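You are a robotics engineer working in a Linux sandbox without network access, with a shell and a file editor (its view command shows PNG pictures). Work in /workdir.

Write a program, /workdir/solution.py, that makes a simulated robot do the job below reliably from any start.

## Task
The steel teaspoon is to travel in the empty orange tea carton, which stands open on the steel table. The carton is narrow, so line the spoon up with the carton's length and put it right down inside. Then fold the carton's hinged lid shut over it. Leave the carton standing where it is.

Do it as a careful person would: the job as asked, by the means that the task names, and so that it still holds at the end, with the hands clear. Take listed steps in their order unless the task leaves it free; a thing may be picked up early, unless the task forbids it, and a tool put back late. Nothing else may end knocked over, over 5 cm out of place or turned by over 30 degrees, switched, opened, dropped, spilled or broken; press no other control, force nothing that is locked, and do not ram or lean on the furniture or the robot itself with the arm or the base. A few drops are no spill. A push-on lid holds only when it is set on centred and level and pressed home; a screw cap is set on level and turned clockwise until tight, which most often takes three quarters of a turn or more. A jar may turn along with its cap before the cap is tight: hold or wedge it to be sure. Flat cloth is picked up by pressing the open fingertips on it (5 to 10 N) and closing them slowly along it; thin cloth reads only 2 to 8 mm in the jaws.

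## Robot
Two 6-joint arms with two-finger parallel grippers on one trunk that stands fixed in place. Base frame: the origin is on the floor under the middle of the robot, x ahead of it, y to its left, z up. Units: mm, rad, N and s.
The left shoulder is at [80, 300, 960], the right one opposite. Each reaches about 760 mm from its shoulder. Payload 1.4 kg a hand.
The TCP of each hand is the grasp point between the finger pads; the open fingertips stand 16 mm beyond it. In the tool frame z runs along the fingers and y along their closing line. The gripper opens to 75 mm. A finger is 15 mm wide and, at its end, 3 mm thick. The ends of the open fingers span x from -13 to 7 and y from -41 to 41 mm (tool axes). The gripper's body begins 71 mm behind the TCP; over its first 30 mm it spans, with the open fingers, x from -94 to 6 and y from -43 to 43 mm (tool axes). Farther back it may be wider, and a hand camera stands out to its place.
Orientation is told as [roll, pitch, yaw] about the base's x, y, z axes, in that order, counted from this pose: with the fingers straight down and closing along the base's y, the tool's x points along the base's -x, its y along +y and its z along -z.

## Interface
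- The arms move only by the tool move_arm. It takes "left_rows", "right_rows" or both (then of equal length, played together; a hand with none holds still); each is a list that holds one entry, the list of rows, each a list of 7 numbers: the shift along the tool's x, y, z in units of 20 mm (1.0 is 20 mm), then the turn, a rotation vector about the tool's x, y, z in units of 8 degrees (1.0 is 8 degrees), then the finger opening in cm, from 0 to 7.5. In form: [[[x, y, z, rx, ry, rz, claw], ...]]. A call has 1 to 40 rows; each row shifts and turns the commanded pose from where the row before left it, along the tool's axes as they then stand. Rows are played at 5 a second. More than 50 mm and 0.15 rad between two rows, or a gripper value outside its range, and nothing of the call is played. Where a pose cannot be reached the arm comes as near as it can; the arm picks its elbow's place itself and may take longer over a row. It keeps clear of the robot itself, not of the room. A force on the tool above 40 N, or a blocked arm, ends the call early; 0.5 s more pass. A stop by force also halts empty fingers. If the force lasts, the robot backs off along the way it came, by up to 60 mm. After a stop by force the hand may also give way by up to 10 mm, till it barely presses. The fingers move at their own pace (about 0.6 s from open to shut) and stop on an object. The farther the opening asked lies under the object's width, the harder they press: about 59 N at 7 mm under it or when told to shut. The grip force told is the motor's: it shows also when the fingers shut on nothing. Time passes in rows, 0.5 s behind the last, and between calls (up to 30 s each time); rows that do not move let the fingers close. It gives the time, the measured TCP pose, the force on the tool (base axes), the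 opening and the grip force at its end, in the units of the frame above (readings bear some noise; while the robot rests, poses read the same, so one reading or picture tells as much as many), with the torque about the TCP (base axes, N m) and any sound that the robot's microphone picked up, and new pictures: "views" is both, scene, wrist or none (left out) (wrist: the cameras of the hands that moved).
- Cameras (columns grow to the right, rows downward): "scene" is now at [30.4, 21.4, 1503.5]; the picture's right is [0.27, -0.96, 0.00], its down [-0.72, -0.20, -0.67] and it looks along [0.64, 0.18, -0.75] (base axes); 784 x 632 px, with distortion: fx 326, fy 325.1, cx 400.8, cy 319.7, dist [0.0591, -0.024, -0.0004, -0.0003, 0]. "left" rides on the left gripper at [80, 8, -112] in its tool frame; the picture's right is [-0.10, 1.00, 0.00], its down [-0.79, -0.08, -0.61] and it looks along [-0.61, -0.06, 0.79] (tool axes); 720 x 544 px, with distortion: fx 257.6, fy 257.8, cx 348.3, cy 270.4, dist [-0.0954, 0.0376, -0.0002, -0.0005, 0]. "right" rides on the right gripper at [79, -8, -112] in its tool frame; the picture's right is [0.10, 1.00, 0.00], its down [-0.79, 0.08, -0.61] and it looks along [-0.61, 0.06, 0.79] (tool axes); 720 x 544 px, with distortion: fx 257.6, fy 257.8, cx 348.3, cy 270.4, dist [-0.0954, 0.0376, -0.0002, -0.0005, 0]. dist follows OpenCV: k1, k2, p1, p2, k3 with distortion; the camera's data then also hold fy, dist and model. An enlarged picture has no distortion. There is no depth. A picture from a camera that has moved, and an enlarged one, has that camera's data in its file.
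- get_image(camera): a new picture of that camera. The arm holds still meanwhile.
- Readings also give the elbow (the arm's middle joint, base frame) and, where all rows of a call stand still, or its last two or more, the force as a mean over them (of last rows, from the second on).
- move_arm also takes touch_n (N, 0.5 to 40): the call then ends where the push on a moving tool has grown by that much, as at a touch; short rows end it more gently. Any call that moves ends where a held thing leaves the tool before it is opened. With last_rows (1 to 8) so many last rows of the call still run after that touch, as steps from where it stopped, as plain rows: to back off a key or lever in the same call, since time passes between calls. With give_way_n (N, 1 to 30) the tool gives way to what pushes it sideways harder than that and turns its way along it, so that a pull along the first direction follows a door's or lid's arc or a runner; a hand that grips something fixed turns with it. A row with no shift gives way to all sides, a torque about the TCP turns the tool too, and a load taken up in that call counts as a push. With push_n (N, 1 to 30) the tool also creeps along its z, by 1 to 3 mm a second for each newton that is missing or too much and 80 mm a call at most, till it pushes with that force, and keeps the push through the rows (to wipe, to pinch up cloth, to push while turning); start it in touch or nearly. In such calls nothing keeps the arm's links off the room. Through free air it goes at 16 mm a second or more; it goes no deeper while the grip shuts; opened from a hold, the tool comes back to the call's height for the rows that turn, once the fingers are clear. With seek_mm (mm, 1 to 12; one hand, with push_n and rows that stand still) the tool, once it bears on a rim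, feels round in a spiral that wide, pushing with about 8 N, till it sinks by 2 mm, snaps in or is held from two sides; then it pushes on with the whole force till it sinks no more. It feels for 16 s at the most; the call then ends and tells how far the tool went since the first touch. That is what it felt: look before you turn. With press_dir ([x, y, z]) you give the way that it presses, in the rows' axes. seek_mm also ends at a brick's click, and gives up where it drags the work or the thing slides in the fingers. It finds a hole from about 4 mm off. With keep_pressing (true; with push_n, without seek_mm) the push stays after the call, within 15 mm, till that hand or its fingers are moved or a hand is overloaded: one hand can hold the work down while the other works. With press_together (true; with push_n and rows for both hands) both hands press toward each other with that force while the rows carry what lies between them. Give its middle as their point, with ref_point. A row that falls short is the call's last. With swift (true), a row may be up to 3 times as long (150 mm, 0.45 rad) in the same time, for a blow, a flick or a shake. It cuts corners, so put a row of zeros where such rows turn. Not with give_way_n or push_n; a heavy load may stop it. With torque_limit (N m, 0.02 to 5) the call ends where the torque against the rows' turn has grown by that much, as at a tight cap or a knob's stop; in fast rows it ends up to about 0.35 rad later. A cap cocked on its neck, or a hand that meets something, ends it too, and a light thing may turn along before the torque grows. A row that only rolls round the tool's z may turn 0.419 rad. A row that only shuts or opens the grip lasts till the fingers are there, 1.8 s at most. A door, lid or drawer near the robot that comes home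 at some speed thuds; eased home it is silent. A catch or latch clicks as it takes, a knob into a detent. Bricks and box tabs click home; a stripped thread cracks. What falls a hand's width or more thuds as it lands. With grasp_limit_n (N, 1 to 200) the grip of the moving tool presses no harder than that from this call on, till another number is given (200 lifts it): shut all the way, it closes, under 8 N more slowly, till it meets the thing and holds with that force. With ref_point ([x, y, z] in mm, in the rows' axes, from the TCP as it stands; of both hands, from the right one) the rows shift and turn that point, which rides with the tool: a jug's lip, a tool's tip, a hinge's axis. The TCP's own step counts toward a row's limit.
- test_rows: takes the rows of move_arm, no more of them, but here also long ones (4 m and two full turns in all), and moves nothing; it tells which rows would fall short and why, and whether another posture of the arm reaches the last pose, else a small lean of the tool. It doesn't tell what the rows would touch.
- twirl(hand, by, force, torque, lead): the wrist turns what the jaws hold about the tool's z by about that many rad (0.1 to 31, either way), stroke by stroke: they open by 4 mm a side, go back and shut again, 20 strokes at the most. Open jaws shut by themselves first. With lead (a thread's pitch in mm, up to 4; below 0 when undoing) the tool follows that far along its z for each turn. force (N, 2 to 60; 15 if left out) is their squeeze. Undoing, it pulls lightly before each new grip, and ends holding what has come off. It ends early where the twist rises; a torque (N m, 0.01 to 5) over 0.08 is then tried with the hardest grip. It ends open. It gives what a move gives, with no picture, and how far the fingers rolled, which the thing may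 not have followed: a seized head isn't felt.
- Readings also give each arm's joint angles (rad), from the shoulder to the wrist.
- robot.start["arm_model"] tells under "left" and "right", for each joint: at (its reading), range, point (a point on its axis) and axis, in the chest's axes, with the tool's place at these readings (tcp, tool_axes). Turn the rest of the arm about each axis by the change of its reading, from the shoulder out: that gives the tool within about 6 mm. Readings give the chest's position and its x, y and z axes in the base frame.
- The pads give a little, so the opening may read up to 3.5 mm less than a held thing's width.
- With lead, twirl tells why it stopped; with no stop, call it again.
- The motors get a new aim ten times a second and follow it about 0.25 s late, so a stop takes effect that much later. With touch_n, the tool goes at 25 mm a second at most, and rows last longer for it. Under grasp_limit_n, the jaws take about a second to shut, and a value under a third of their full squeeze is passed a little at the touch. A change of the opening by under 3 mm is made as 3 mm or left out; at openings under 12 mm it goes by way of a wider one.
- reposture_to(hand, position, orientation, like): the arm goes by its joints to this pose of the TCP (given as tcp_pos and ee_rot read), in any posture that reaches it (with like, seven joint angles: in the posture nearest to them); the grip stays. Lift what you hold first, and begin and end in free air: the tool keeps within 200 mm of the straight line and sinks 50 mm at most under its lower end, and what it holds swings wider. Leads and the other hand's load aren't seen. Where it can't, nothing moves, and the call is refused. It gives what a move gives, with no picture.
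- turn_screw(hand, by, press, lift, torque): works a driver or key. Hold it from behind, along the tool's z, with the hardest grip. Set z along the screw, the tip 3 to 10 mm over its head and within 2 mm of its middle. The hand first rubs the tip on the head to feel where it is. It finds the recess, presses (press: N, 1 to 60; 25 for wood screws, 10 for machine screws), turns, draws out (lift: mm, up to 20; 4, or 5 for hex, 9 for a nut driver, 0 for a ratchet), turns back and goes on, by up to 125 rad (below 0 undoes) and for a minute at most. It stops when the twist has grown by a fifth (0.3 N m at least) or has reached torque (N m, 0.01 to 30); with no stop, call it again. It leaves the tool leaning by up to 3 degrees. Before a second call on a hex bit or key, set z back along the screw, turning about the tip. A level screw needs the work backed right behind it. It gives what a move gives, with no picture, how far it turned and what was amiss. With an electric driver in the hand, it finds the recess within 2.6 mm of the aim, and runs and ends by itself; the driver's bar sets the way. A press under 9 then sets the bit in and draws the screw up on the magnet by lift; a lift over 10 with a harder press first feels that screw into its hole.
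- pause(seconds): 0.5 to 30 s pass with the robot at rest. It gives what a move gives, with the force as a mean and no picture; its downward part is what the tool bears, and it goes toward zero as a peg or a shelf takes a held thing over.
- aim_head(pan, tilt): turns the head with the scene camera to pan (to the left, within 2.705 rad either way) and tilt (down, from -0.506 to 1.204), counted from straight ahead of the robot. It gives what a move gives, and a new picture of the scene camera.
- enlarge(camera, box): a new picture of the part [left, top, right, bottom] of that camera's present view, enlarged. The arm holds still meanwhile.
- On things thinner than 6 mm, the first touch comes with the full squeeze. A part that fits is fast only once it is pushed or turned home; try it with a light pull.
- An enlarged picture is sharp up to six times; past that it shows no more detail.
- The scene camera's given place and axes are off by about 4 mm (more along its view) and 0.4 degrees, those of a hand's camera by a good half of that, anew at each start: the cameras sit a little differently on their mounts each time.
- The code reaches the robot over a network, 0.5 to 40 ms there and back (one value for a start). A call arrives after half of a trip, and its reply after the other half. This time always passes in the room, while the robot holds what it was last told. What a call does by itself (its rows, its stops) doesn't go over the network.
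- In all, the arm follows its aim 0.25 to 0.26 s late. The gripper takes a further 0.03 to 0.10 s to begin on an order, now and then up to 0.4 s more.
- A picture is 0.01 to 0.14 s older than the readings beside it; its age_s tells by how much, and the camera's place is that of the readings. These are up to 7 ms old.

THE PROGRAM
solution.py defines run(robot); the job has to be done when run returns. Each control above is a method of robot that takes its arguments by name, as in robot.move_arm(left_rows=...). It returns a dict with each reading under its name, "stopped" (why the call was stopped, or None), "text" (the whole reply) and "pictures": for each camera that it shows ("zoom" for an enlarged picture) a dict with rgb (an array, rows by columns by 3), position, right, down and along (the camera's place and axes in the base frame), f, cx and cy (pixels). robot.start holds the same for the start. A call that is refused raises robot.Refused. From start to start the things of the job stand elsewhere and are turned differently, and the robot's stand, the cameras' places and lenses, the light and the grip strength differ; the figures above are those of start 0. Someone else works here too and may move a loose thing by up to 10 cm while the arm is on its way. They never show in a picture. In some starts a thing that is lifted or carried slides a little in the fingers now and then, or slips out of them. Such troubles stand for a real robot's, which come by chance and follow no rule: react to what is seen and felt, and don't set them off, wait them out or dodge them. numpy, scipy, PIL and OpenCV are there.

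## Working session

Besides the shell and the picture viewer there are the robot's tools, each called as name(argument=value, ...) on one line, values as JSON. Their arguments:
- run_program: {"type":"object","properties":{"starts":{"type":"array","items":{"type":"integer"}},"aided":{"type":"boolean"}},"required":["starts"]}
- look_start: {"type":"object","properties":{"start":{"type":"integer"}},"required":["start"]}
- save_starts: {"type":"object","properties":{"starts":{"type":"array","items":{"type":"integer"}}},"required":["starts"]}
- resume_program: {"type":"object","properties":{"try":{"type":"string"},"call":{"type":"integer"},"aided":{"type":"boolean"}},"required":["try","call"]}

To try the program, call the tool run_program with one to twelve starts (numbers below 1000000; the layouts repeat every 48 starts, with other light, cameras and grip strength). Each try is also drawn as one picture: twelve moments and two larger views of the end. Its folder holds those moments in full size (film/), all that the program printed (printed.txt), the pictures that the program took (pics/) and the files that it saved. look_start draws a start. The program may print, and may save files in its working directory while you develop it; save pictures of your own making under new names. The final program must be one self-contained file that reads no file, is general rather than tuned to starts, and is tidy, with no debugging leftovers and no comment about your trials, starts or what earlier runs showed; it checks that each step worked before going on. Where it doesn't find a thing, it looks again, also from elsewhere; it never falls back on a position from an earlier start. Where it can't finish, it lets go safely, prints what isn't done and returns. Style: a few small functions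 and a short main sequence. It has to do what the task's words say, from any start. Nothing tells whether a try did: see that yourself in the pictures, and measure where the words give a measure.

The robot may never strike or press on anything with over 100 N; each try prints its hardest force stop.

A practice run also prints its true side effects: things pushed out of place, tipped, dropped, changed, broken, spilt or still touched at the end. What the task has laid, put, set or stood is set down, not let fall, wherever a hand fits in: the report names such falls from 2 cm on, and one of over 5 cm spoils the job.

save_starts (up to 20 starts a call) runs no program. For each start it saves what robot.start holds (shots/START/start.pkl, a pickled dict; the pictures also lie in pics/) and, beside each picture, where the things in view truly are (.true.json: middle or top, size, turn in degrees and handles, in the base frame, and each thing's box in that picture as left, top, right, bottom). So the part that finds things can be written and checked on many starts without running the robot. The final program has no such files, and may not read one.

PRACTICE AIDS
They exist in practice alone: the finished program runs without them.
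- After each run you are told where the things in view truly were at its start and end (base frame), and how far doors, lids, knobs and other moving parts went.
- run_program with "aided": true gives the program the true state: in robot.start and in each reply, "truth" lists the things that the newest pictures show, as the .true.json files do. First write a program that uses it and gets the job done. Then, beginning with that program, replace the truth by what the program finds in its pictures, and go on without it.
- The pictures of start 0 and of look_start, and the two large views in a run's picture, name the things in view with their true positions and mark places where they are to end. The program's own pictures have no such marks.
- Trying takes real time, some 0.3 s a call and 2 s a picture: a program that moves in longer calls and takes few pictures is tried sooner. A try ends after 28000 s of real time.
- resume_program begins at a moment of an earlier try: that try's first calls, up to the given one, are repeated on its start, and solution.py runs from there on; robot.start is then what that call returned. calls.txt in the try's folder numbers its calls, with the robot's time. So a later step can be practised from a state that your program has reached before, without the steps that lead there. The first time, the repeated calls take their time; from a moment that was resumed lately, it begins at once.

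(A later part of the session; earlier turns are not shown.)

```bash
cd /workdir && cat src/d_plan.py
```

```text
# ---------------------------------------------------------------- planning

def off_line(points, a, b):
    """Level distance of points from the stretch between a and b."""
    way, d = (b - a)[:2], (points - a)[..., :2]
    return norm(d - np.clip(d @ way / (way @ way + 1), 0, 1)[..., None] * way, axis=-1)


def clearance(arm, q, room, opening, held=None, lid=None, touching=None):
    """How far the arm, and the spoon if held, keep from everything but the 'table' or 'lid' that the fingers touch."""
    elbow, wrist, tool = arm.links(q)
    lid, balls = room.lid if lid is None else lid, hand_balls(opening)
    x, y, z = np.moveaxis(apply(tool, balls[:, :3]), -1, 0)
    home = room.carton[:3, 3]
    work = off_line(np.stack([x, y, z], -1), home, home if room.spoon is None else room.spoon[:3, 3])
    other_arm = np.maximum(np.maximum(arm.sign * y + 240, 1150 - z), x - 430)
    unknown_things = np.maximum(z - TABLE - 160, 300 - work)
    zone = np.minimum(np.minimum(other_arm, unknown_things), x - 110) - balls[:, 3]

    forearm = elbow[..., None, :3, 3] + np.linspace(0, 1, 6)[:, None] * (wrist - elbow)[..., None, :3, 3]
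    spoon = np.zeros((0, 3)) if held is None else apply(held, SPOON_POINTS)
    points = np.concatenate([np.stack([x, y, z], -1), forearm, apply(tool, spoon)], -2)
    radii = np.r_[balls[:, 3], np.full(6, 45), np.zeros(spoon.shape[-2])]
    local = apply(inv(room.carton), points).astype(np.float32)
    table = (local[..., 2] - radii)[..., 12 * (touching == 'table'):]
    carton = (carton_distance(local, lid) - radii)[..., 12 * (touching == 'lid'):]
    edges = apply(inv(tool) @ room.carton, carton_points(lid)).astype(np.float32)
    hand = hand_distance(edges, opening) + (touching == 'lid') * 2 * over(edges[..., 2] + 40)
    return np.concatenate([zone, table, carton, hand], -1).min(-1)


def plan_route(arm, room, goal, margin=30):
    """Joint angles from here to the goal, wide of everything; a held spoon stays above the table."""
    start, along = arm.q, np.linspace(0, 3, 37)
    blend = over(1 - abs(along[:, None] - np.arange(4)))
    straight = np.linspace(start, goal, 4)
    least = min(8, *clearance(arm, straight[[0, 3]], room, arm.opening, arm.held) - 2)

    def corners(X):
        return straight + np.pad(X.reshape(-1, 2, 6), ((0, 0), (1, 1), (0, 0)))

    def cost(X):
        Q = blend @ corners(X)
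        free = clearance(arm, Q, room, arm.opening, arm.held)
        steps = norm(np.diff(Q, axis=1) * [8, 8, 6, 4, 3, 2], axis=-1)
        risk = over(margin - free)**2 / 60
        if arm.held is not None:
            centres = (arm.tool(Q) @ arm.held)[..., :3, 3]
            risk += over(off_line(centres, centres[0, 0], centres[0, -1]) - 50) / 5
        strain = arm.strain(Q[:, [12, 24]]).sum(-1)
        return (steps * (1 + risk[:, 1:] + risk[:, :-1])).sum(-1) + 300 * strain + 1e5 * over(least - free).sum(-1)

    best, reach = np.zeros(12), np.tile([20, 35, 35, 45, 45, 60], 2)
    if cost(best[None])[0] > 1.3 * norm((goal - start) * [8, 8, 6, 4, 3, 2]) + 300:
        found, found_cost = evolve(cost, -reach, reach, 300, 25, 60)
        best = found if found_cost < cost(best[None])[0] else best
    if cost(best[None])[0] > 1e5:
        raise Setback(f'the {arm.side} arm has no clear way')
    return corners(best)[0, 1:]


def plan_view(arm, room, targets, wrist=None, distance=240):
    """The cost and the joint angles of the best view on the targets, with the last two joints about as asked."""
    inside = apply(inv(room.carton), targets)

    def cost(Q):
        eye = arm.tool(Q) @ arm.mount
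        x, y, z = np.moveaxis(apply(inv(eye), targets), -1, 0)
        way, local = eye[:, :3, 3] - targets.mean(0), apply(inv(room.carton), eye[:, :3, 3])
        total = ((over(abs(atan(x, z)) - 35) + over(abs(atan(y, z) + 22) - 15)).mean(1)
                 + abs(norm(way, axis=1) - distance) / 10 + over(50 - atan(way[:, 2], norm(way[:, :2], axis=1))) / 3
                 + over(40 - clearance(arm, Q, room, WIDE)))
        if wrist is None:
            return total + 60 * np.mean([behind_carton(point, local, room.lid) for point in inside], 0)
        off_lid = abs((local[:, 1] - 29) * sin(room.lid) + (local[:, 2] - RIM) * cos(room.lid))
        return total + over(55 - off_lid) + abs(Q[:, 4:] - wrist) @ [0.12, 0.1]

    q, least = evolve(cost, arm.low, arm.high, 2500, 35)
    return least, arm, q


def plan_hover(arm, room, q):
    """Joint angles near these from which the hand's camera has the whole spoon in view."""
    targets = apply(room.spoon, SPOON_SIDE[[0, 6, -1]])

    def cost(X):
        eye = arm.tool(q + X) @ arm.mount
        x, y, z = np.moveaxis(apply(inv(eye), targets), -1, 0)
        way, local = eye[:, :3, 3] - targets[1], apply(inv(room.carton), eye[:, :3, 3])
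        hidden = np.mean([behind_carton(point, local, room.lid) for point in apply(inv(room.carton), targets)], 0)
        return ((over(abs(atan(x, z)) - 42) + over(abs(atan(y, z)) - 36)).max(1) + 40 * hidden + norm(X, axis=1) / 4
                + over(45 - atan(way[:, 2], norm(way[:, :2], axis=1))) / 2 + over(norm(way, axis=1) - 240) / 5
                + 20 * arm.strain(q + X) + over(25 - clearance(arm, q + X, room, arm.opening)))

    found, least = evolve(cost, np.full(6, -25), np.full(6, 25), 600, 25, 80)
    return q + found * (least + 2 < cost(np.zeros((1, 6)))[0])


def seat(grip):
    """The tool's pose in the spoon's frame, the fingertips shut on the handle and down on the table."""
    axes = turn('x', grip.lean) @ turn('y', grip.pitch) @ turn('z', grip.facing) @ turn('x', 180)
    rise, height = axes[..., 2, :3], spoon_height(grip.along)
    corner = np.clip(-8 * rise[..., 0], -1, 1)
    depth = (height - (5 - 3 * abs(corner)) * abs(rise[..., 0]) - 5 * abs(rise[..., 1])) / -rise[..., 2]
    return shift(grip.along, 0, height) @ axes @ shift(-1 - 3 * corner, 0, depth - 16)


def pinch(grip):
    """The tool's pose in the spoon's frame before it shuts; a skew or leaning pinch draws the spoon into its seat."""
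    aside = 0.6 * spoon_height(grip.along) * sin(grip.lean) / cos(grip.lean)
    return shift(grip.along) @ turn('z', grip.skew) @ shift(-grip.along, -aside) @ seat(grip)


def straddle(grip):
    """The opening that the fingers come down with."""
    return NARROW + 0.6 * abs(grip.skew) + 0.4 * over(abs(grip.lean) - 10)


def pinch_cost(arm, room, T, opening):
    """A price for each of these tool poses on the table: 0 if it is easy, infinite if it is out of reach."""
    q = arm.joints(T)
    cost, within = np.full(len(T), np.inf), arm.strain(q) == 0
    low, middle, high = (clearance(arm, arm.raised(q[within], height), room, width, touching='table')
                         for height, width in ((0, NARROW), (HOVER / 3, opening), (HOVER, max(opening, WIDE))))
    free = np.minimum(low, middle)
    cost[within] = np.where(free > -10, 6 * over(8 - free) + over(20 - high) + over(40 - q[within, 2]), np.inf)
    return cost + sum(20 * (apart(T, tried) < 20) for tried in room.tried)


def lean_costs(arm, room, spoons, grip):
    """The price of this grip for each of the slight leans (rows) and each of these spoon poses (columns)."""
    grips = [grip._replace(lean=lean, skew=0) for lean in LEANS]
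    return np.array([pinch_cost(arm, room, spoons @ pinch(grip), straddle(grip)) for grip in grips])


def lean_price(along, lean, roll):
    """The price of leaning otherwise than the spoon, whose flat handle may then turn on its side in the fingers."""
    roll = (roll + 90) % 180 - 90
    return (lean - 0.9 * roll * (abs(roll) > 9))**2 / np.where(along < FLAT_END, 5, 100)


def best_take(arm, room, grip):
    """The cost of this grip on the spoon as it lies, and the grip with the slight lean that suits best."""
    cost = lean_costs(arm, room, room.spoon[None], grip)[:, 0] + lean_price(grip.along, LEANS, room.roll)
    return cost.min(), grip._replace(lean=LEANS[cost.argmin()])


def lay_costs(arm, room, spots, grip):
    """For each of these spots, the price of setting the spoon down with this grip, and the lean that suits best."""
    cost = lean_costs(arm, room, spots, grip) + LEANS[:, None]**2 / 10
    return cost.min(0), LEANS[cost.argmin(0)]


def upturned(held):
    return held[..., 2, 2] > 0


def dipped(end, incline, yaw, roll, x, y, gap, upturned):
    """The spoon's pose in the carton's frame, its bowl down near one end and the gap over the floor."""
    T = (turn('z', end) @ shift(x, y) @ turn('z', yaw) @ turn('y', incline) @ turn('x', roll + 180 * upturned)
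         @ shift(-70, 0, -9.5))
    return shift(z=FLOOR + 4 + gap - apply(T, SPOON_POINTS)[..., 2].min(-1)) @ T


DIP_LOW, DIP_HIGH = [10, -25, -60, 60, -8], [78, 25, 60, 67, 8]     # incline, yaw, roll, x, y
GAPS = 1, 30, 80                    # a dip may end over the floor only where the hand cannot get lower


def overhang(points):
    """How far these points in the carton's frame reach out of its mouth, where they are under the rim."""
    return over(np.minimum((abs(points[..., :2]) - [68, 21]).max(-1), RIM + 5 - points[..., 2]).max(-1))


def dip_cost(arm, room, held, end, X):
    """How far the spoon has yet to sink from this dip, with a price on tight spots and on awkward angles."""
    spoon = dipped(end, *X.T, upturned(held))
    fingers = apply(spoon @ inv(held), np.linspace([0, 0, 16], [0, 0, -104], 25))
    through = over(8 - carton_distance(fingers, room.lid).min(-1)) + overhang(fingers) / 3
    tool = room.carton @ spoon @ inv(held)
    q, sink = arm.joints(tool), (spoon @ [0, 0, 7, 1])[:, 2] - FLOOR - 7
    tight = over(7 - clearance(arm, q, room, LOOSE))
    return (sink + X[:, 5] + 6 * overhang(apply(spoon, SPOON_POINTS)) + 20 * (through + arm.strain(q))
            + 3 * tight * (1 + tight) + 60 * over(abs(tool[:, 2, 1]) - 0.4)
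            + 1.5 * over(X[:, 0] - 70) + 0.5 * over(abs(X[:, 1]) - 12))


def final_grips(arms, room):
    """Grips near the handle's end, each with its arm and the cost of the best dip into the carton."""
    def cost(X):
        return dip_cost(arm, room, inv(seat(Grip(X[:, 0], pitch, facing))), end, X[:, 1:]) + 1.2 * (-32 - X[:, 0])

    grips = []
    for gap in GAPS:
        for arm, facing, pitch, end in product(arms, (0, 180), range(-40, 41, 8), (0, 180)):
            x, least = evolve(cost, [-44, *DIP_LOW, 0], [-32, *DIP_HIGH, gap], 500, 30, 60)
            if least < 130 + 1.5 * gap:
                grips.append((arm, Grip(x[0], pitch, facing), least + facing / 8 + pitch**2 / 150))
                if gap > 1 or least > 75: log('grip', arm.side[0], facing, pitch, end, r1(x, 0), f'{least:.0f}')  # dev
        if grips:
            return grips
    raise Setback('no hand has a way into the carton')


def plan_exit(arm, room, bottom):
    """The cost and the end of the best straight way, in joint angles, that lifts the held spoon out of the carton."""
    def cost(X):
        Q = bottom + X[:, None] * np.linspace(0, 1, 16)[1:, None]
        free = clearance(arm, Q, room, LOOSE, arm.held)
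        spoon = apply(inv(room.carton) @ arm.tool(Q) @ arm.held, SPOON_POINTS)
        height = spoon[:, -1, :, 2].min(-1) - RIM
        return (norm(X, axis=1) / 3 + 5 * over(18 - height) + 2 * over(height - 22) + 20 * arm.strain(bottom + X)
                + (0.7 * over(np.linspace(6, 18, 15) - free) + 30 * over(3 - free) + overhang(spoon)).sum(-1))

    way, least = evolve(cost, [-15, -35, -40, -45, -35, -45], [15, 25, 40, 45, 35, 45], 600, 30, 80)
    return least, bottom + way


def plan_dip(arm, room):
    """Joint angles with the held spoon just over the carton's mouth, and with its bowl down on the floor."""
    plans = []
    for gap, end in product(GAPS, (0, 180) * 2):
        x, dip = evolve(lambda X: dip_cost(arm, room, arm.held, end, X), [*DIP_LOW, 0], [*DIP_HIGH, gap], 1500, 50)
        if dip < min([plan[0] for plan in plans] + [260]):
            bottom = arm.joints(room.carton @ dipped(end, *x, upturned(arm.held)) @ inv(arm.held))
            way, mouth = plan_exit(arm, room, bottom)
            if way < 120:
                plans.append((dip + way, mouth, bottom))
                if dip + way <= min(plan[0] for plan in plans): note = (arm, room, x, dip, end, mouth - bottom, way, bottom)  # dev
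    if not plans:
        raise Setback(f'the {arm.side} hand has no way into the carton')
    note_dip(*note)  # dev
    return min(plans, key=lambda plan: plan[0])[1:]


def bare_spots(room, count=1000):
    """The spoon's own place and random ones on bare table, with a price on those near an edge or another thing."""
    spots = on_table(*RANDOM.uniform([300, -380, -180], [690, 380, 180], (20 * count, 3)).T)
    spots[0] = room.spoon
    cells = (apply(spots, SPOON_POINTS[::2])[..., 1::-1] - GRID[0, 0, 1::-1]) / 2
    free = sample(room.bare, cells).min(-1)
    chosen = np.r_[0, 1 + np.flatnonzero(free[1:] > 20)[:count]]
    return spots[chosen], over(90 - free[chosen]) / 4


def best_lift(arm, room, grip):
    """The cost and the grip of the easiest pinch with this grip's pitch and facing, to carry the spoon elsewhere."""
    along, least, best = np.array([-56, -42, -26, -10, 1, 12]), np.inf, grip
    ways = [(lean**2 / 25 + skew**2 / 40, lean, skew) for lean in range(-56, 57, 7) for skew in range(-45, 46, 15)]
    for price, lean, skew in sorted(ways):
        grips = grip._replace(along=along, lean=lean, skew=skew)
        T, opening = room.spoon @ pinch(grips), straddle(grips)
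        if price < least and arm.strain(arm.joints(T)).min() == 0:
            swung = apply(inv(room.carton) @ T @ inv(seat(grips)), SPOON_POINTS)
            cost = (price + abs(along) / 10 + abs(grip.pitch) / 16 + pinch_cost(arm, room, T, opening)
                    + lean_price(along, lean, room.roll) + (along < FLAT_END) * skew**2 / 10 + over(-43 - along)
                    + 5 * over(3 - hand_distance(apply(inv(pinch(grips)), SPOON_OUTLINE[0]), opening).min(-1))
                    + 5 * over(abs(skew) / 4 - carton_distance(swung, room.lid).min(-1)))
            if cost.min() < least:
                least, best = cost.min(), grips._replace(along=along[cost.argmin()])
    return least, best


def plan_pick(arms, room):
    """The arm and the grip to take the spoon with. If it needs a better grip first: spots to lay it on, with prices."""
    (spots, prices), options, takes, lifts = bare_spots(room), [], [], []
    for arm, grip, dip in room.grips:
        cost, leaning = best_take(arm, room, grip)
        options.append((cost + dip, arm, leaning, None))
        takes.append(lean_costs(arm, room, spots, grip) + dip)
    for arm, facing, pitch in product(arms, (0, 180), range(-48, 49, 8)):
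        cost, grip = best_lift(arm, room, Grip(0, pitch, facing))
        lifts.append((cost, arm, grip, lay_costs(arm, room, spots, grip)[0]))

    # What is left to do from each spot, however the spoon comes to rest: one more grip, or two.
    takes, lays = np.min(takes, 0).T, np.array([lift[-1] for lift in lifts])
    rest = prices + np.mean([(takes + lean_price(-40, LEANS, roll)).min(1) for roll in (-16, 0, 0, 16)], 0)
    rest = np.minimum(rest, prices + (lays + (lays + rest).min(1, keepdims=True) + 35).min(0))
    rest += norm(spots[:, :3, 3] - room.spoon[:3, 3], axis=1) / 40 + 25
    rest[0] += 50
    options += [(cost + (lay + rest).min(), arm, grip, (spots, rest)) for cost, arm, grip, lay in lifts]
    least, *plan = min(options, key=lambda option: option[0])
    note_pick(room, least, *plan, min(o[0] for o in options if o[3] is None), len(spots))  # dev
    if np.isinf(least):
        raise Setback('the spoon is out of reach')
    return plan


def lid_push(arm, room, X, share, gap=0):
    """Joint angles with the shut fingers the gap off the lid when this share of its swing is done,
    and how far the fingertips then reach past the lid's face."""
    down, side, roll = (X[..., 2:5] + share * X[..., 5:8]).T
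    way = room.carton[:3, 3] - arm.shoulder
    axes = turn('z', atan(way[1], way[0])) @ turn('y', down) @ turn('x', side) @ turn('z', roll)
    face = room.carton @ shift(0, 29, RIM + 1) @ turn('x', -room.lid * (1 - share))
    spot = shift(X[..., 0], -X[..., 1] - share * (44 - X[..., 1]))
    hand = spot @ pose((inv(face) @ axes)[..., :3, :3]) @ shift(-1, 0, -16)
    x, y, z = np.moveaxis(apply(hand, SHUT_FINGERS), -1, 0)
    past = (-z * (abs(x) < 77) * (-y < 59 + 11 * (abs(x - 6) < 38))).max(-1)
    return arm.joints(face @ shift(z=past + gap) @ hand), past


def plan_fold(arm, room):
    """The cost and the parameters of the best way for this arm to push the lid round."""
    def cost(X):
        start = arm.raised(lid_push(arm, room, X, 0, 15)[0], 40)
        total = (abs(X[:, 0]) / 10 + abs(X[:, 1] - 43) + norm(X[:, 5:], axis=1) / 10 + 20 * arm.strain(start)
                 + over(15 - clearance(arm, start, room, SHUT)))
        for share in np.linspace(0, 1, 6):
            q, past = lid_push(arm, room, X, share)
            free = clearance(arm, q, room, SHUT, lid=room.lid * (1 - share), touching='lid')
            flank = abs(arm.tool(q)[:, :3, 2] @ (room.carton @ turn('x', -room.lid * (1 - share)))[:3, 2] + 1)
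            total += 20 * arm.strain(q) + 2 * over(15 - free) + over(past - 5) / 2 + 100 * over(flank - 1.85)
        return total

    x, least = evolve(cost, [-58, 38, 90, -70, -112, -45, -60, -60], [58, 50, 185, 70, 112, 45, 60, 60], 2500, 35)
    note_fold(arm, x, least)  # dev
    return least, arm, x
```

```bash
cd /workdir && cat src/e_task.py
```

```text
# ---------------------------------------------------------------- finding things

class Room:
    """What is known of the things and of the job's progress."""

    def __init__(self):
        self.carton, self.lid, self.picture = None, LID_OPEN, None      # with the picture that it was measured in
        self.spoon, self.roll = None, 0                                 # the spoon's level frame, and its roll in that
        self.bare = None                                                # top view of the free table
        self.grips, self.grip, self.tried = None, None, []              # grips for the carton; the last one; pinches
        self.measured = self.dipped = self.released = self.stowed = False
        self.folds = 0


def travel(arm, room, goal):
    arm.lag = np.zeros(6)
    if abs(goal - arm.q).max() > 3:
        arm.move(plan_route(arm, room, goal))


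def refit_carton(head, pic, room, rough):
    """Measure the carton and its lid in an enlarged picture, from a rough pose; tells whether it was there."""
    def place(x):
        return rough @ shift(*x.T[:3]) @ turn('z', x.T[3])

    close = head.enlarge(box_round(pic, apply(rough, carton_points(LID_OPEN)), 35))
    fits = [fit_carton(close, place, np.array([16, 16, 8, 8.0]), lid) for lid in {room.lid, lid_angle(close, rough)}]
    T, quality = max(fits, key=lambda fit: fit[1])
    if quality > 0.6:
        ray = T[:3, 3] - close['position']
        room.carton, room.lid = levelled(shift(*ray * (TABLE - T[2, 3]) / ray[2]) @ T), lid_angle(close, T)
        room.picture = pic
    note_carton(close, T, quality, room.lid)  # dev
    return quality > 0.6


def find_carton(head, room, pans=(None, 0.5, -0.3, 0.1)):
    """Find the carton where it last was, or else anywhere; tells whether it has moved."""
    before = room.carton
    for pan in pans:
        pic = head.look(pan)
        if (before is not None and refit_carton(head, pic, room, before)
                or refit_carton(head, pic, room, guess_carton(pic, room.lid))):
            moved = before is None or apart(before, room.carton) > 3
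            room.grips = None if moved else room.grips
            return moved
    raise Setback('the carton was not found')


def carton_moved(head, room):
    """Tells whether the carton has moved since it was last found, though an arm may hide much of it."""
    count = new_orange(room.picture, head.look(), room.carton)
    log('new orange', count)  # dev
    return count > 25


def check_carton(head, room):
    if carton_moved(head, room):
        raise Setback('the carton has been moved')


def sight_hand(arm, room, span):
    """Learn where the hand truly is from how its camera sees the carton; tells whether it saw it."""
    pic, tool, seen = arm.look(), arm.tool(), room.carton
    if in_sight(pic, apply(seen, carton_points(room.lid))).mean() < 0.6:
        return False

    def place(x):
        return tool @ twist(x) @ inv(tool) @ seen

    seen, quality = fit_carton(pic, place, np.repeat(span, 3), room.lid)
    first = quality  # dev
    close = arm.enlarge(box_round(pic, apply(seen, carton_points(room.lid)), 20))
    seen, quality = fit_carton(close, place, np.repeat([3, 1.5], 3), room.lid)
    note_sight(arm, room, close, seen, quality, first)  # dev
    if quality > 0.73:
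        arm.learn(room.carton @ inv(seen) @ tool)
    return quality > 0.73


def measure_arms(head, arms, room):
    """Learn each arm's errors from three sights of the carton."""
    for arm in arms:
        arm.sights, arm.error = [], np.zeros(9)
        for wrist in ((20, -60), (-20, 60), (0, 0), (-20, -80), (20, 80), (0, 30), (0, -30)):
            if len(arm.sights) < 3:
                travel(arm, room, plan_view(arm, room, apply(room.carton, carton_points(room.lid)[::8]), wrist)[2])
                if not sight_hand(arm, room, (12.0, 4.0) if arm.sights else (24.0, 7.0)):
                    check_carton(head, room)
        travel(arm, room, PARKED)
    if find_carton(head, room) or min(len(arm.sights) for arm in arms) < 2:
        raise Setback('the arms could not be measured against the carton')
    room.measured = True


def best_spoon(pic, room, frames, rests, span):
    """The pose of the spoon that fits best near these level frames, resting so; None if none fits well."""
    fits = []
    for frame, (roll, spread) in product(frames, rests):
        def place(x):
            return frame @ shift(*x.T[:3]) @ turn('z', x.T[3]) @ resting(roll + x.T[4])

        fits.append(fit_spoon(pic, place, np.r_[span, spread], room.carton))
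    T, quality = max(fits, key=lambda fit: fit[1])
    note_spoon(pic, room, T, quality, [f[1] for f in fits])  # dev
    return T if quality > 0.57 else None


def refit_spoon(eye, pic, room, rough, rests):
    """Measure the spoon on the table in an enlarged picture, from a rough pose; tells whether it was there."""
    close = eye.enlarge(box_round(pic, apply(rough, SPOON_POINTS), 40))
    T = best_spoon(close, room, [rough], rests, [25.0, 18, 5 if 'tool' in pic else 0.1, 14])
    if T is not None:
        room.spoon, room.roll = levelled(T @ shift(z=2)), atan(T[2, 1], T[2, 2])
    return T is not None


def sight_spoon(eye, room):
    """Look for the spoon anywhere on the table; tells whether it was found."""
    pic = eye.look()
    guesses = guess_spoons(roughness(pic, room.carton), 5)
    return any(refit_spoon(eye, pic, room, guess, RESTS) for guess in guesses)


def sight_inside(arms, room):
    """Look into the carton; tells whether the spoon lies on its floor."""
    floor = apply(room.carton, np.array(list(product((-55, 0, 55), (-14, 14), [FLOOR + 5]))))
    _, arm, q = min((plan_view(arm, room, floor, distance=230) for arm in arms), key=lambda plan: plan[0])
    log('inside view', f'{_:.0f}')  # dev
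    travel(arm, room, q)
    close = arm.enlarge(box_round(arm.look(), floor, 30))
    travel(arm, room, PARKED)
    frames = room.carton @ shift(z=FLOOR) @ turn('z', np.array([0, 180]))
    return best_spoon(close, room, frames, [(0, 25), (180, 28)], [8.0, 20, 5, 14]) is not None


def search_table(arms, room):
    """Look for the spoon with the hands' cameras, behind the carton first; tells whether it was found."""
    home = room.carton[:3, 3]
    away = on_table(*home[:2], atan(home[1], home[0]))
    for (x, y), arm in product(((110, 0), (0, -190), (0, 190)), arms[::-1]):
        cost, _, q = plan_view(arm, room, apply(away, np.array([[x, y - 50, 5], [x, y + 50, 5.0]])), distance=280)
        log('search view', x, y, arm.side, f'{cost:.0f}')  # dev
        if cost < 60:
            travel(arm, room, q)
            found = sight_spoon(arm, room)
            travel(arm, room, PARKED)
            if found:
                return True
    return False


def find_spoon(head, arms, room):
    """Tells whether the spoon is in the carton; if it is not, it has been found on the table."""
    if room.dipped and sight_inside(arms, room):
        return True
    if sight_spoon(head, room) or search_table(arms, room):
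        return False
    if room.released or sight_inside(arms, room):
        return True
    raise Setback('the spoon was not found')


# ---------------------------------------------------------------- handling

def bear_down(arm, q, steps=2):
    """Go down to these joint angles and on, till something has borne the hand for this many steps."""
    heights = []
    while len(heights) <= steps or heights[-1 - steps] - heights[-1] > 2:
        if len(heights) == steps + 7:
            raise Setback(f'the {arm.side} hand met nothing where it should have')
        arm.move([arm.raised(q, -3 * len(heights))], 4)
        heights.append(arm.tool()[2, 3])
    log('touch', r1(np.array(heights) - arm.tool(q)[2, 3]), 'tool axes', r1(step(arm.tool(q), arm.tool())))  # dev


def touch_table(arm, q):
    arm.feed([arm.raised(q, height) for height in (25, 16, 8)])
    bear_down(arm, q)


def check_grip(arm):
    if not 3 < arm.width < 12:
        raise Slip('the spoon is not held by its edges')


def check_hold(arm, room):
    """Measure how the spoon now sits in the fingers; tells how far its ends have moved."""
    def place(x):
        return spoon @ pivot @ twist(x) @ inv(pivot)

    before, pic, spoon = arm.held, arm.look(), arm.tool() @ arm.held
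    check_grip(arm)
    pivot = shift(*apply(inv(arm.held), np.array([[1, 0, 14.0]]))[0])
    close = arm.enlarge(box_round(pic, apply(spoon, SPOON_POINTS), 25))
    T, quality = fit_spoon(close, place, np.array([8, 1, 1.5, 15, 14, 8.0]), room.carton)
    note_hold(arm, close, T, quality, pivot)  # dev
    if quality > 0.6:
        arm.held = inv(arm.tool()) @ T
    return apart(before, arm.held)


def approach(arm, room, grip, refine):
    """Look at the spoon from close by; gives the grip, refined to how the spoon truly lies."""
    planned = room.spoon @ pinch(grip)
    try:
        arm.grip(max(WIDE, straddle(grip)))
        travel(arm, room, plan_hover(arm, room, arm.raised(arm.joints(planned), HOVER)))
        if not refit_spoon(arm, arm.look(), room, room.spoon, [(room.roll, 5)]):
            raise Setback('the spoon is not where it was')
        cost, grip = refine(arm, room, grip)
    finally:
        room.tried.append(planned)
    log(f'ease {cost:.0f} lean {grip.lean:.0f}', gdesc(grip), f'roll {room.roll:.0f}')  # dev
    if np.isinf(cost):
        raise Setback('the spoon lies beyond this grip')
    return grip


def pick(arm, room, grip):
    """Pinch the spoon and lift it; a leaning hand shuts by stages, to keep its lower finger on the table."""
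    q = arm.joints(room.spoon @ pinch(grip))
    travel(arm, room, arm.raised(q, HOVER))
    for k, opening in enumerate(np.arange(straddle(grip), 11, -10 if abs(grip.lean) > 10 else -75)):
        arm.grip(opening)
        (bear_down if k else touch_table)(arm, arm.raised(q, opening / 2 * abs(sin(grip.lean))))
    arm.held, room.grip = inv(seat(grip)) @ resting(room.roll), grip
    arm.grip(SHUT)
    arm.move([arm.raised(q, HOVER)], 10)
    log('width', arm.width)  # dev
    if not 0.4 < arm.width < 12:
        raise Slip('the spoon was not caught')


def lay(arm, room, spots, prices):
    """Lay the held spoon down on the best of these spots."""
    cost, leans = lay_costs(arm, room, spots, room.grip)
    best = (cost + prices).argmin()
    log('lay', r1(spots[best][:2, 3], 0), f'{atan(spots[best][1, 0], spots[best][0, 0]):.0f} {cost[best]:.0f} lean {leans[best]}')  # dev
    if np.isinf((cost + prices)[best]):
        raise Setback('there is no place to lay the spoon')
    q = arm.joints(spots[best] @ seat(room.grip._replace(lean=leans[best])))
    travel(arm, room, arm.raised(q, HOVER))
    touch_table(arm, q)
    arm.move([arm.q], 4)
    arm.grip(NARROW)
    arm.held = None
    arm.move([arm.raised(q, HOVER)], 10)


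def lower_into_carton(head, arm, room):
    """Line the spoon up over the carton, lower its bowl to the floor, let go and come out the same way."""
    check_hold(arm, room)
    for _ in range(3):
        mouth, bottom = (arm.tool(q) for q in plan_dip(arm, room))
        travel(arm, room, arm.joints(mouth))
        if check_hold(arm, room) < 10:
            break
    sight_hand(arm, room, (7.0, 2.5))
    way, depth, room.dipped = np.linspace(arm.joints(mouth), arm.joints(bottom), 10), 0, True
    try:
        for depth, q in enumerate(way):
            arm.feed([q])
            if depth % 3 == 0:
                check_carton(head, room)
        check_grip(arm)
        note_in(arm, room)  # dev
        arm.grip(LOOSE)
        arm.held, room.released = None, True
        note_in(arm, room)  # dev
    finally:
        arm.feed(way[:depth][::-1])


def move_spoon(head, arms, room):
    """Take the spoon into the carton, or to a place where it can be gripped for that."""
    room.dipped = room.released = False
    room.bare = bare_table(roughness(room.picture, room.carton), room)
    room.grips = room.grips or final_grips(arms, room)
    arm, grip, stopover = plan_pick(arms, room)
    pick(arm, room, approach(arm, room, grip, best_lift if stopover else best_take))
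    if stopover:
        lay(arm, room, *stopover)
    else:
        room.grips = [(hand, other, cost + 8 * (other.pitch == grip.pitch)) for hand, other, cost in room.grips]
        lower_into_carton(head, arm, room)


def fold_lid(head, arms, room):
    cost, arm, x = min((plan_fold(arm, room) for arm in arms), key=lambda plan: plan[0])
    log(f'FOLD {arm.side[0]} {cost:.0f}', brief=True)  # dev
    if cost > 200:
        raise Setback('the lid is out of reach')

    def push(share, gap):
        return lid_push(arm, room, x, share, gap)[0]

    arm.grip(SHUT)
    travel(arm, room, arm.raised(push(0, 15), 40))
    sight_hand(arm, room, (7.0, 2.5))
    arm.feed([push(0, 15)] * 2)
    check_carton(head, room)
    arm.feed([push(share, 1) for share in np.linspace(0, 0.9, 8)], 5)
    room.lid, room.folds = 0, room.folds + 1
    arm.move([push(1, 2)], 2)
    bear_down(arm, push(1, 0), 4)
    arm.move([arm.raised(push(1, 0), 40)], 8)


def put_back(head, arm, room):
    """Lay the held spoon down on a free piece of table near the place that it was taken from."""
    berth = 20
    if arm.tool()[2, 3] > TABLE + RIM:
        arm.move([arm.raised(arm.q, 40)], 10)
    if carton_moved(head, room):
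        travel(arm, room, arm.raised(arm.joints(room.spoon @ pinch(room.grip)), 200))
        try:
            find_carton(head, room, [None])
        except Setback:                 # the arm hides it
            berth = 130
    spots, prices = bare_spots(room)
    free = carton_distance(apply(inv(room.carton) @ spots, SPOON_POINTS), room.lid).min(-1)
    lay(arm, room, spots, prices + apart(spots, room.spoon) / 20 + 10 * over(berth - free))


def clear_hands(head, arms, room):
    """Empty the hands and park them."""
    for arm in arms:
        if arm.width <= 0.4:
            arm.held = None
        if arm.held is not None:
            put_back(head, arm, room)
        if room.carton is None:
            arm.opening = WIDE
            arm.move([PARKED])
        else:
            if clearance(arm, arm.q, room, arm.opening) < 10:
                arm.move([arm.raised(arm.q, 50)], 10)
            travel(arm, room, PARKED)


def next_step(head, arms, room):
    """See how things stand and do what comes next; tells whether the job is done."""
    find_carton(head, room)
    if not room.measured:
        measure_arms(head, arms, room)
    room.stowed = room.stowed or find_spoon(head, arms, room)
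    done = room.stowed and room.lid < 1 + room.folds * 1.2
    if not room.stowed:
        move_spoon(head, arms, room)
    elif not done:
        fold_lid(head, arms, room)
    return done


def give_up(head, arms, room, troubles):
    """Put down what is held, park the hands and say what is left undone."""
    for _ in range(3):
        with suppress(*troubles):
            clear_hands(head, arms, room)
            break
    print('Not done:', 'the lid is not shut.' if room.stowed else 'the spoon is not in the carton, nor the lid shut.')


def run(robot):
    head, arms, room = Head(robot), [Arm(robot, 'left'), Arm(robot, 'right')], Room()
    DEV.room = room  # dev
    troubles, patience = (Setback, robot.Refused), 36
    while patience > 0:
        patience -= 1
        try:
            clear_hands(head, arms, room)
            if next_step(head, arms, room):
                log('DONE lid', room.lid, brief=True)  # dev
                return
        except troubles as trouble:
            log('!', str(trouble)[:45], brief=True)  # dev
            patience -= 0 if isinstance(trouble, Slip) else 2
    give_up(head, arms, room, troubles)
```

```bash
cd /workdir && cat src/b_vis.py src/z_dev.py build.py
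```

```text
# ---------------------------------------------------------------- pictures

GRID = np.stack(np.meshgrid(np.arange(200, 900, 2.0), np.arange(-560, 560, 2.0), TABLE + 5, indexing='ij'), -1)[:, :, 0]


def camera(pic):
    return pose(np.stack([pic['right'], pic['down'], pic['along']], 1), pic['position'])


def project(pic, points):
    local = apply(inv(camera(pic)), points)
    x, y = np.moveaxis(np.clip(local[..., :2] / np.maximum(local[..., 2:], 1e-3), -2.5, 2.5), -1, 0)
    k1, k2, p1, p2, k3 = pic.get('dist', np.zeros(5))
    r = x * x + y * y
    gain = 1 + r * (k1 + r * (k2 + r * k3))
    x, y = x * gain + 2 * p1 * x * y + p2 * (r + 2 * x * x), y * gain + p1 * (r + 2 * y * y) + 2 * p2 * x * y
    return np.stack([pic['f'] * x + pic['cx'], pic.get('fy', pic['f']) * y + pic['cy']], -1)


def sample(image, pixels):
    flat = pixels.reshape(-1, pixels.shape[-2], 2).astype(np.float32)
    return cv2.remap(image, flat, None, cv2.INTER_LINEAR).reshape(pixels.shape[:-1] + image.shape[2:])


def blur(image, sigma):
    return cv2.GaussianBlur(image.astype(np.float32), (0, 0), sigma)


def tones(pic):
    """Log brightness, with the colours stressed."""
    light = np.log(blur(pic['rgb'], 0.8) + 25)
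    return 2 * light - light.mean(2, keepdims=True)


def orange(pic):
    r, g, b = np.moveaxis(blur(pic['rgb'], 1), -1, 0)
    total = r + g + b + 30
    return np.clip((r - g) / total * 10 - 0.8, 0, 1) * np.clip((g - b) / total * 25, 0, 1)


def new_orange(before, now, carton):
    """How many pixels near the carton are orange that were not in an earlier picture from the same place."""
    left, top, right, bottom = box_round(now, apply(carton, carton_points(LID_OPEN)), 100)
    fresh = (orange(now) > 0.7) & (cv2.dilate(orange(before), np.ones((5, 5))) < 0.4)
    return cv2.erode(fresh.astype(np.uint8), np.ones((3, 3)))[top:bottom, left:right].sum()


def edge_field(image, sigma):
    """Strength and doubled direction of the edges."""
    gx, gy = (cv2.Sobel(image, -1, *order, scale=1 / 8) for order in ((1, 0), (0, 1)))
    xx, xy, yy = (gx * gx).mean(2), (gx * gy).mean(2), (gy * gy).mean(2)
    return blur(np.stack([xx - yy, 2 * xy], -1) / (xx + yy + 0.012**2)[..., None], sigma)


def behind_carton(eye, points, lid):
    """Which points the carton hides from the eye, all in the carton's frame."""
    hidden, ray = np.zeros(points.shape[:-1], bool), points - eye
    for corner, a, b in carton_faces(lid):
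        t = ((corner - eye) @ np.cross(a, b)) / (ray @ np.cross(a, b) + 1e-9)
        hit = eye + t[..., None] * ray - corner
        inside = (abs(hit @ a / (a @ a) - 0.5) < 0.5) & (abs(hit @ b / (b @ b) - 0.5) < 0.5)
        hidden |= inside & (t > 0) & ((1 - t) * norm(ray, axis=-1) > 1.5)
    return hidden


def in_sight(pic, points, carton=None):
    """Which points lie in the picture, hidden neither by the camera's own hand nor by the carton."""
    pixels, eye = project(pic, points), pic['position']
    seen = ((pixels > 4) & (pixels < np.array(pic['rgb'].shape[1::-1]) - 4)).all(-1)
    if 'tool' in pic:
        local, start = apply(inv(pic['tool']), points), apply(inv(pic['tool']), eye[None])
        length = norm(local - start, axis=-1, keepdims=True)
        for way in range(50, 170, 5):
            seen &= hand_distance(start + (local - start) * np.minimum(way, length - 8) / length, pic['opening']) > 2
    if carton is not None:
        seen &= ~behind_carton(apply(inv(carton), eye[None])[0], apply(inv(carton), points), LID_OPEN)
    return seen


def normals(pic, T, points, ways):
    pixels = project(pic, apply(T, points))
    along = project(pic, apply(T, points + ways)) - pixels
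    return pixels, along[..., ::-1] * [-1, 1] / (norm(along, axis=-1, keepdims=True) + 1e-9)


def edge_match(pic, field, T, points, ways):
    """How well the picture's edges run along a model's, at each of its points."""
    pixels, across = normals(pic, T, points, ways)
    f, u, v = sample(field, pixels), across[..., 0], across[..., 1]
    return f[..., 0] * (u * u - v * v) + f[..., 1] * 2 * u * v


def snap(pic, image, place, x, span, points, ways, reach):
    """Pull the pose place(x) onto the edges within reach pixels; also tells which points have met one."""
    pixels, across = normals(pic, place(x), points, ways)
    offsets = np.arange(-reach - 1, reach + 1.1, 0.5)
    line = pixels[:, None] + across[:, None] * offsets[:, None]
    profile = sum(sample(image, line + k * across[:, None, ::-1] * [1, -1]) for k in (-2, 0, 2)) / 3
    slope = norm(profile[:, 2:] - profile[:, :-2], axis=-1) / 3**0.5
    left, mid, right, offsets = slope[:, :-2], slope[:, 1:-1], slope[:, 2:], offsets[2:-2]
    peaks = (mid >= left) & (mid >= right)
    best = np.arange(len(points)), (peaks * mid / (mid + 0.02) * np.exp(-0.5 * (offsets / reach)**2)).argmax(1)
    fine = 0.25 * np.clip((left - right) / (left - 2 * mid + right - 1e-9), -1, 1)
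    found = pixels + across * (offsets + fine)[best][:, None]
    weight = (peaks * np.clip(mid / 0.012 - 0.3, 0, 1))[best]

    def miss(x):
        return ((project(pic, apply(place(x), points)) - found) * across).sum(1)

    x = least_squares(lambda x: np.r_[miss(x) * weight, x / span], x, bounds=(-1.3 * span, 1.3 * span), loss='cauchy',
                      f_scale=max(0.7, reach / 4), x_scale=span, max_nfev=8).x
    return x, weight * (abs(miss(x)) < 1.3)


# ---------------------------------------------------------------- seeing the carton

def carton_look(pic, T, lid):
    """The carton's visible edges, and spots on its faces with +1 for orange and -1 for its inside and its label."""
    eye, edges, spots, signs = apply(inv(T), pic['position'][None])[0], {}, [], []
    patch = np.stack(np.meshgrid(*[np.linspace(0.06, 0.94, 7)] * 2), -1).reshape(-1, 2)
    label = (patch[:, 0] > 0.3) & (abs(patch[:, 1] - 0.54) < 0.31)
    for k, (corner, a, b) in enumerate(carton_faces(lid)):
        outside = (eye - corner) @ np.cross(a, b) > 0
        for start, way in ((corner, a), (corner, b), (corner + a, b), (corner + b, a)):
            if outside or min(start[2], start[2] + way[2]) >= RIM:
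                edges[tuple(np.round(start / 2 + way / 4))] = trace([start, start + way], 4)
        if k < 5:
            spots.append(corner + patch @ [a, b])
            signs.append(np.where(outside & ~(label & (k == 4)), 1, -1))
    (points, ways), spots = map(np.vstack, zip(*edges.values())), np.vstack(spots)
    a, b = (in_sight(pic, apply(T, p)) & ~behind_carton(eye, p, lid) for p in (points, spots))
    return points[a], ways[a], spots[b], np.concatenate(signs)[b]


def carton_mismatch(pic):
    """A function that rates carton poses against the picture, lower being better."""
    field, colour = edge_field(tones(pic), 2.5), blur(orange(pic), 2)

    def mismatch(T, points, ways, spots, signs):
        if min(len(points), len(spots)) < 40:
            return np.zeros(T.shape[:-2])
        paint = (sample(colour, project(pic, apply(T, spots))) - 0.5) * signs
        return -edge_match(pic, field, T, points[::2], ways[::2]).mean(-1) - 0.5 * paint.mean(-1)
    return mismatch


def fit_carton(pic, place, span, lid=LID_OPEN):
    """The carton's pose place(x) with x within the span, and the share of its edges that were found."""
    image, mismatch, look = tones(pic), carton_mismatch(pic), carton_look(pic, place(0 * span), lid)
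    x, _ = evolve(lambda X: mismatch(place(X), *look), -span, span, 2500, 30)
    for reach in (6, 4, 3, 2):
        points, ways, _, _ = carton_look(pic, place(x), lid)
        if len(points) < 40:
            return place(x), 0.0
        x, met = snap(pic, image, place, x, span, points, ways, reach)
    return place(x), met.mean()


def guess_carton(pic, lid):
    """The carton's rough pose anywhere on the table, found round the largest orange patch."""
    patch = blur(sample(orange(pic), project(pic, GRID + [0, 0, 45])), 20)
    x, y, _ = GRID[np.unravel_index(patch.argmax(), patch.shape)]
    mismatch, tries = carton_mismatch(pic), []
    for yaw in range(0, 360, 20):
        look = carton_look(pic, on_table(x, y, yaw), lid)
        tries.append(evolve(lambda X: mismatch(on_table(*X.T), *look),
                            [x - 90, y - 90, yaw - 12], [x + 90, y + 90, yaw + 12], 800, 8))
    return on_table(*min(tries, key=lambda found: found[1])[0])


def lid_angle(pic, carton):
    mismatch, angles = carton_mismatch(pic), np.arange(0, LID_OPEN + 1, 1.5)
    _, y, z = apply(inv(carton), pic['position'][None])[0]
    edge_on = np.exp(-(sin(angles - atan(z - RIM, 29 - y)) / 0.12)**2)
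    angle = angles[np.argmin([mismatch(carton, *carton_look(pic, carton, lid)) for lid in angles] + 0.15 * edge_on)]
    return LID_OPEN if angle > LID_OPEN - 6 else angle


# ---------------------------------------------------------------- seeing the spoon and the fingers

def roughness(pic, carton):
    """Top view of the table: 0 where it is bare, 1 at edges and things, and 0.5 where it is not seen."""
    light = np.log(pic['rgb'].mean(2) + 25)
    detail = sample(blur(abs(blur(light, 0.7) - blur(light, 1.6)), 0.7), project(pic, GRID))
    seen = in_sight(pic, GRID, carton)
    grain = np.percentile(detail[seen], 25) if seen.any() else 0
    return np.where(seen, 1 - np.exp(-(over(detail - grain) / (2.5 * grain + 0.003))**2), 0.5).astype(np.float32)


def bare_table(rough, room):
    """Top view of the distance to the nearest edge or other thing, on the piece of table round the carton."""
    local = apply(inv(room.spoon), GRID)
    own = np.hypot(over(abs(local[..., 0]) - 65), local[..., 1]) < 30
    _, marks, sizes, _ = cv2.connectedComponentsWithStats(((rough > 0.35) & ~own).astype(np.uint8))
    clear = (marks == 0) | (sizes[marks, cv2.CC_STAT_AREA] < 25)
    bare = 2 * cv2.distanceTransform(clear.astype(np.uint8), cv2.DIST_L2, 5)
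    _, pieces = cv2.connectedComponents((bare > 18).astype(np.uint8))
    near = off_line(GRID, room.carton[:3, 3], room.spoon[:3, 3]) < 90
    return bare * (pieces == np.bincount(pieces[near & (bare > 18)], minlength=1).argmax())


def guess_spoons(rough, count):
    """Poses of the most spoon-like marks in the top view."""
    cells, yaws = np.stack(np.meshgrid(*[np.arange(-120, 121, 2.0)] * 2, indexing='ij'), -1), range(0, 360, 6)
    scores = []
    for yaw in yaws:
        x, y = np.moveaxis(cells @ turn('z', yaw)[:2, :2], -1, 0)
        off = np.maximum(abs(y) - np.interp(x, SPOON_X, SPOON_Y), abs(x) - 70)
        on, beside, beyond = off < 1, abs(off - 19) < 7, (abs(abs(x) - 103) < 15) & (abs(y) < 4)
        scores.append(cv2.filter2D(rough, -1, on / on.sum() - beside / beside.sum() - beyond / beyond.sum() / 2))
    best, yaw = np.max(scores, 0), np.array(yaws)[np.argmax(scores, 0)]
    for _ in range(count):
        cell = np.unravel_index(best.argmax(), best.shape)
        yield on_table(*GRID[cell][:2], yaw[cell])
        best[norm(GRID - GRID[cell], axis=-1) < 70] = -1


def fit_spoon(pic, place, span, carton=None):
    """The spoon's pose place(x) with x within the span, and how well its outline was found, up to 1."""
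    image = tones(pic)
    if 'tool' in pic:                   # from close by, the spoon's blurred mirror image in the steel would mislead
        image -= 0.8 * blur(image, 3)
    field, x = edge_field(image, 2), 0 * span

    def outline(x):
        seen = in_sight(pic, apply(place(x), SPOON_OUTLINE[0]), carton)
        return SPOON_OUTLINE[0][seen], SPOON_OUTLINE[1][seen]

    def mismatch(X):
        match = edge_match(pic, field, place(X), points, ways)
        beyond = edge_match(pic, field, place(X), points + 2.5 * np.cross([0, 0, 1], ways), ways)
        return np.average(0.7 * over(beyond) - match, axis=-1, weights=1 + 4 * abs(ways[:, 1]))

    points, ways = outline(x)
    if len(points) >= 30:
        x, _ = evolve(mismatch, -span, span, 4000, 16)
    for reach in (4, 3, 2):
        points, ways = outline(x)
        if len(points) < 30:
            return place(x), 0.0
        x, met = snap(pic, image, place, x, span, points, ways, reach)
    match = edge_match(pic, edge_field(image, 1.2), place(x), points, ways)
    eye = apply(inv(place(x)), pic['position'][None])[0]
    plain = min(1, 0.55 + 0.6 * len(points) / len(SPOON_OUTLINE[0]), 0.5 + 1.5 * abs(eye[2]) / norm(eye))
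    return place(x), plain * np.average(met + match, weights=1 + 4 * abs(ways[:, 1])) / 2


def fit_fingers(pic, tool, opening):
    """By what shift the fingers appear off the tool's pose in their own camera's picture."""
    edge = np.array([(6.8, 20.9, -45.9), (6.8, 15.4, -32.9), (6.8, 7.3, -13.9), (6.8, 2.3, 13.3), (6.8, -0.3, 13.3),
                     (-3.2, -0.5, 13.3), (-30.2, 0.9, -13.9), (-49.2, 2.8, -32.9)]) + [0, opening / 2, 0]
    points, ways = map(np.vstack, zip(trace(edge, 2), trace(edge * [1, -1, 1], 2)))
    field, span = edge_field(tones(pic), 1), np.full(3, 8.0)

    def place(x):
        return tool @ shift(*x.T)

    x, _ = evolve(lambda X: -edge_match(pic, field, place(X), points, ways).mean(-1), -span, span, rounds=10)
    x, met = snap(pic, tones(pic), place, x, span, points, ways, 2)
    return shift(*x * (met.mean() > 0.6))


def box_round(pic, points, margin):
    """The part of the picture that holds these points with some millimetres to spare."""
    around = np.vstack([np.eye(3), -np.eye(3)])[:, None] * margin
    pixels, size = project(pic, (points + around).reshape(-1, 3)), np.array(pic['rgb'].shape[1::-1])
    low = np.clip(pixels.min(0), 0, size - 40)
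    return [int(v) for v in (*low, *np.clip(pixels.max(0), low + 40, size))]


import json,pickle,time,traceback
from types import SimpleNamespace
DEV=SimpleNamespace(truth={},n=0,calls=0,t0=time.process_time(),f=None,robot=None,brief=[])
def log(*a,brief=False):
    t=' '.join(str(v) for v in a)
    DEV.f.write(f'[{DEV.calls}] {t}\n');DEV.f.flush()
    if brief: DEV.brief.append(t)
def r1(v,n=1): return np.round(np.asarray(v,float),n).tolist()
def true_pose(name):
    t=DEV.truth.get(name)
    if t is None: return None
    return on_table(*t['centre'][:2],t['yaw'])
def rel(room_carton,T):
    S,C=true_pose('teaspoon'),true_pose('tea box')
    if S is None or C is None: return ''
    t=DEV.truth['teaspoon']
    est=C@inv(room_carton)@T
    c=(est@[0,0,7,1])[:3]
    return f"err {r1(c-t['centre'])} yaw {(atan(est[1,0],est[0,0])-t['yaw']+180)%360-180:.1f} tilt est {np.degrees(np.arccos(est[2,2])):.0f} true {t.get('tilt')}"
def overlay(pic,P,name,extra=None):
    DEV.n+=1;im=np.ascontiguousarray(pic['rgb'][...,::-1])
    pickle.dump(({k:v for k,v in pic.items() if k!='rgb'},cv2.imencode('.png',im)[1],extra,dict(DEV.truth)),open(f'd{DEV.n:02d}_{name}.pkl','wb'))
    for u,v in project(pic,P):
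        if abs(u)<3000 and abs(v)<3000: cv2.circle(im,(int(u*8),int(v*8)),8,(0,255,0),-1,cv2.LINE_AA,3)
    cv2.imwrite(f'o{DEV.n:02d}_{name}.jpg',im);return f'o{DEV.n:02d}'
def note_move(arm,rows,r):
    d=step(arm.aim,arm.reading);want=links(arm.shoulder,joint_angles(arm.shoulder,arm.aim)-arm.lag)[2]
    odd=[l for l in r['text'].split('\n') if not l.startswith(('left_','right_','time_s','chest','head pan','truth')) and l.strip() and 'played' not in l][:3]
    log('   mv',arm.side[0],len(rows),r1(arm.tool()[:3,3],0),'miss',r1(arm.reading[:3,3]-want[:3,3]),f'{norm(step(want,arm.reading)[3:]):.1f}','F',r1(r[arm.side+'_contact_force'],0),'w',arm.width,r['stopped'] or '',[o[:150] for o in odd if 'heard' in o or 'reach' in o or 'short' in o] or '')
    if r['stopped']: log('STOP',r['stopped'],brief='left the tool' not in r['stopped'])
def note_carton(pic,T,q,lid):
    C=true_pose('tea box');log('carton',overlay(pic,apply(T,carton_look(pic,T,lid)[0]),'carton',dict(T=T,lid=lid)),f'q{q:.2f}','lid',lid,r1(T[:3,3]),'' if C is None else r1(step(C,T)))
def note_lid(pic,room): log('LID',room.lid,overlay(pic,apply(room.carton,carton_look(pic,room.carton,room.lid)[0]),'lid',dict(T=room.carton,lid=room.lid)),brief=True)
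def note_sight(arm,room,pic,seen,q,q0):
    log('sight',arm.side,overlay(pic,apply(seen,carton_look(pic,seen,room.lid)[0]),'sight',dict(T=seen,lid=room.lid,prior=room.carton)),f'q{q0:.2f} {q:.2f}','tool off',r1(step(arm.tool(),room.carton@inv(seen)@arm.tool())),'carton',r1(step(room.carton,seen)))
def note_spoon(pic,room,T,q,qs):
    log('spoon','wrist' if 'tool' in pic else 'head',overlay(pic,apply(T,SPOON_OUTLINE[0]),'spoon',dict(T=T,carton=room.carton)),f'q{q:.2f}',r1(qs,2),r1(T[:2,3]),rel(room.carton,T))
def note_hold(arm,pic,T,q,pivot):
    log('hold',overlay(pic,apply(T,SPOON_OUTLINE[0]),'hold',dict(T=T,held=arm.held,carton=DEV.room.carton)),f'q{q:.2f}','w',arm.width,r1(step(arm.tool()@arm.held@pivot,T@pivot)),'nominal',rel(DEV.room.carton,arm.tool()@arm.held),'| fit',rel(DEV.room.carton,T))
def gdesc(g): return f"f{g.facing} s{g.along:.0f} p{g.pitch} l{g.lean:.0f} k{g.skew}"
def note_pick(room,least,arm,grip,put,direct,n):
    DEV.n+=1;im=room.picture['rgb'][...,::-1].copy()
    for u,v in project(room.picture,GRID[::5,::5][room.bare[::5,::5]>25]): cv2.circle(im,(int(u),int(v)),0,(255,0,0),-1)
    cv2.imwrite(f'o{DEV.n:02d}_bare.jpg',im)
    log(f"(dir {direct:.0f} best {min(g[2] for g in room.grips):.0f} n{n})",r1(room.spoon[:2,3],0),f'yaw {atan(room.spoon[1,0],room.spoon[0,0]):.0f} roll {room.roll:.0f}')
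    log(f"{'PICK' if put is None else 'STAGE'} {least:.0f} {arm.side[0]} {gdesc(grip)}",brief=True)
def note_dip(arm,room,x,c,end,way,wc,bottom): log(f'DIP {c:.0f}/{wc:.0f}',brief=True);log(end,r1(x,0),'clear',r1(clearance(arm,bottom+way*np.linspace(0,1,7)[:,None],room,LOOSE,arm.held),0))
def note_fold(arm,x,c): log(f'fold {arm.side[0]} {c:.0f}',r1(x,0))
def note_in(arm,room):
    if not DEV.aided: return
    pic=arm.look();Head(arm.robot).look();S,C=true_pose('teaspoon'),true_pose('tea box');t=DEV.truth.get('teaspoon')
    if arm.held is not None: log('in',overlay(pic,apply(arm.tool()@arm.held,SPOON_OUTLINE[0]),'in'),rel(room.carton,arm.tool()@arm.held))
    log('in',r1(apply(inv(C),np.array([t['centre']]))[0],0),t.get('tilt'),brief=arm.held is None)
class Spy:
    def __init__(s,robot): s.robot=robot;s.start=robot.start;s.take(robot.start)
    def take(s,r):
        for t in r.get('truth') or []: DEV.truth[t['name']]=t
    def __getattr__(s,k):
        f=getattr(s.robot,k)
        if k=='Refused': return f
        def g(**kw):
            DEV.calls+=1;r=f(**kw);s.take(r);return r
        return g
real_run=run
def run(robot):
    DEV.f=open('log.txt','w');DEV.aided='truth' in robot.start
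    try: real_run(Spy(robot))
    except Exception as e:
        log(traceback.format_exc());log('CRASH',repr(e),brief=True)
    log(f'cpu {time.process_time()-DEV.t0:.0f} calls {DEV.calls}',brief=True)
    print(' | '.join(DEV.brief)[-600:])
import sys,glob
parts=[open(f).read() for f in sorted(glob.glob('src/[a-y]_*.py'))]
s=''.join(parts)
if sys.argv[1:]==['final']: s=''.join(l for l in s.splitlines(True) if not l.rstrip().endswith('# dev'))
else: s+=open('src/z_dev.py').read()+''.join(open(f).read() for f in sys.argv[1:])
open('solution.py','w').write(s);compile(s,'solution.py','exec');print(len(s.splitlines()),'lines')
```

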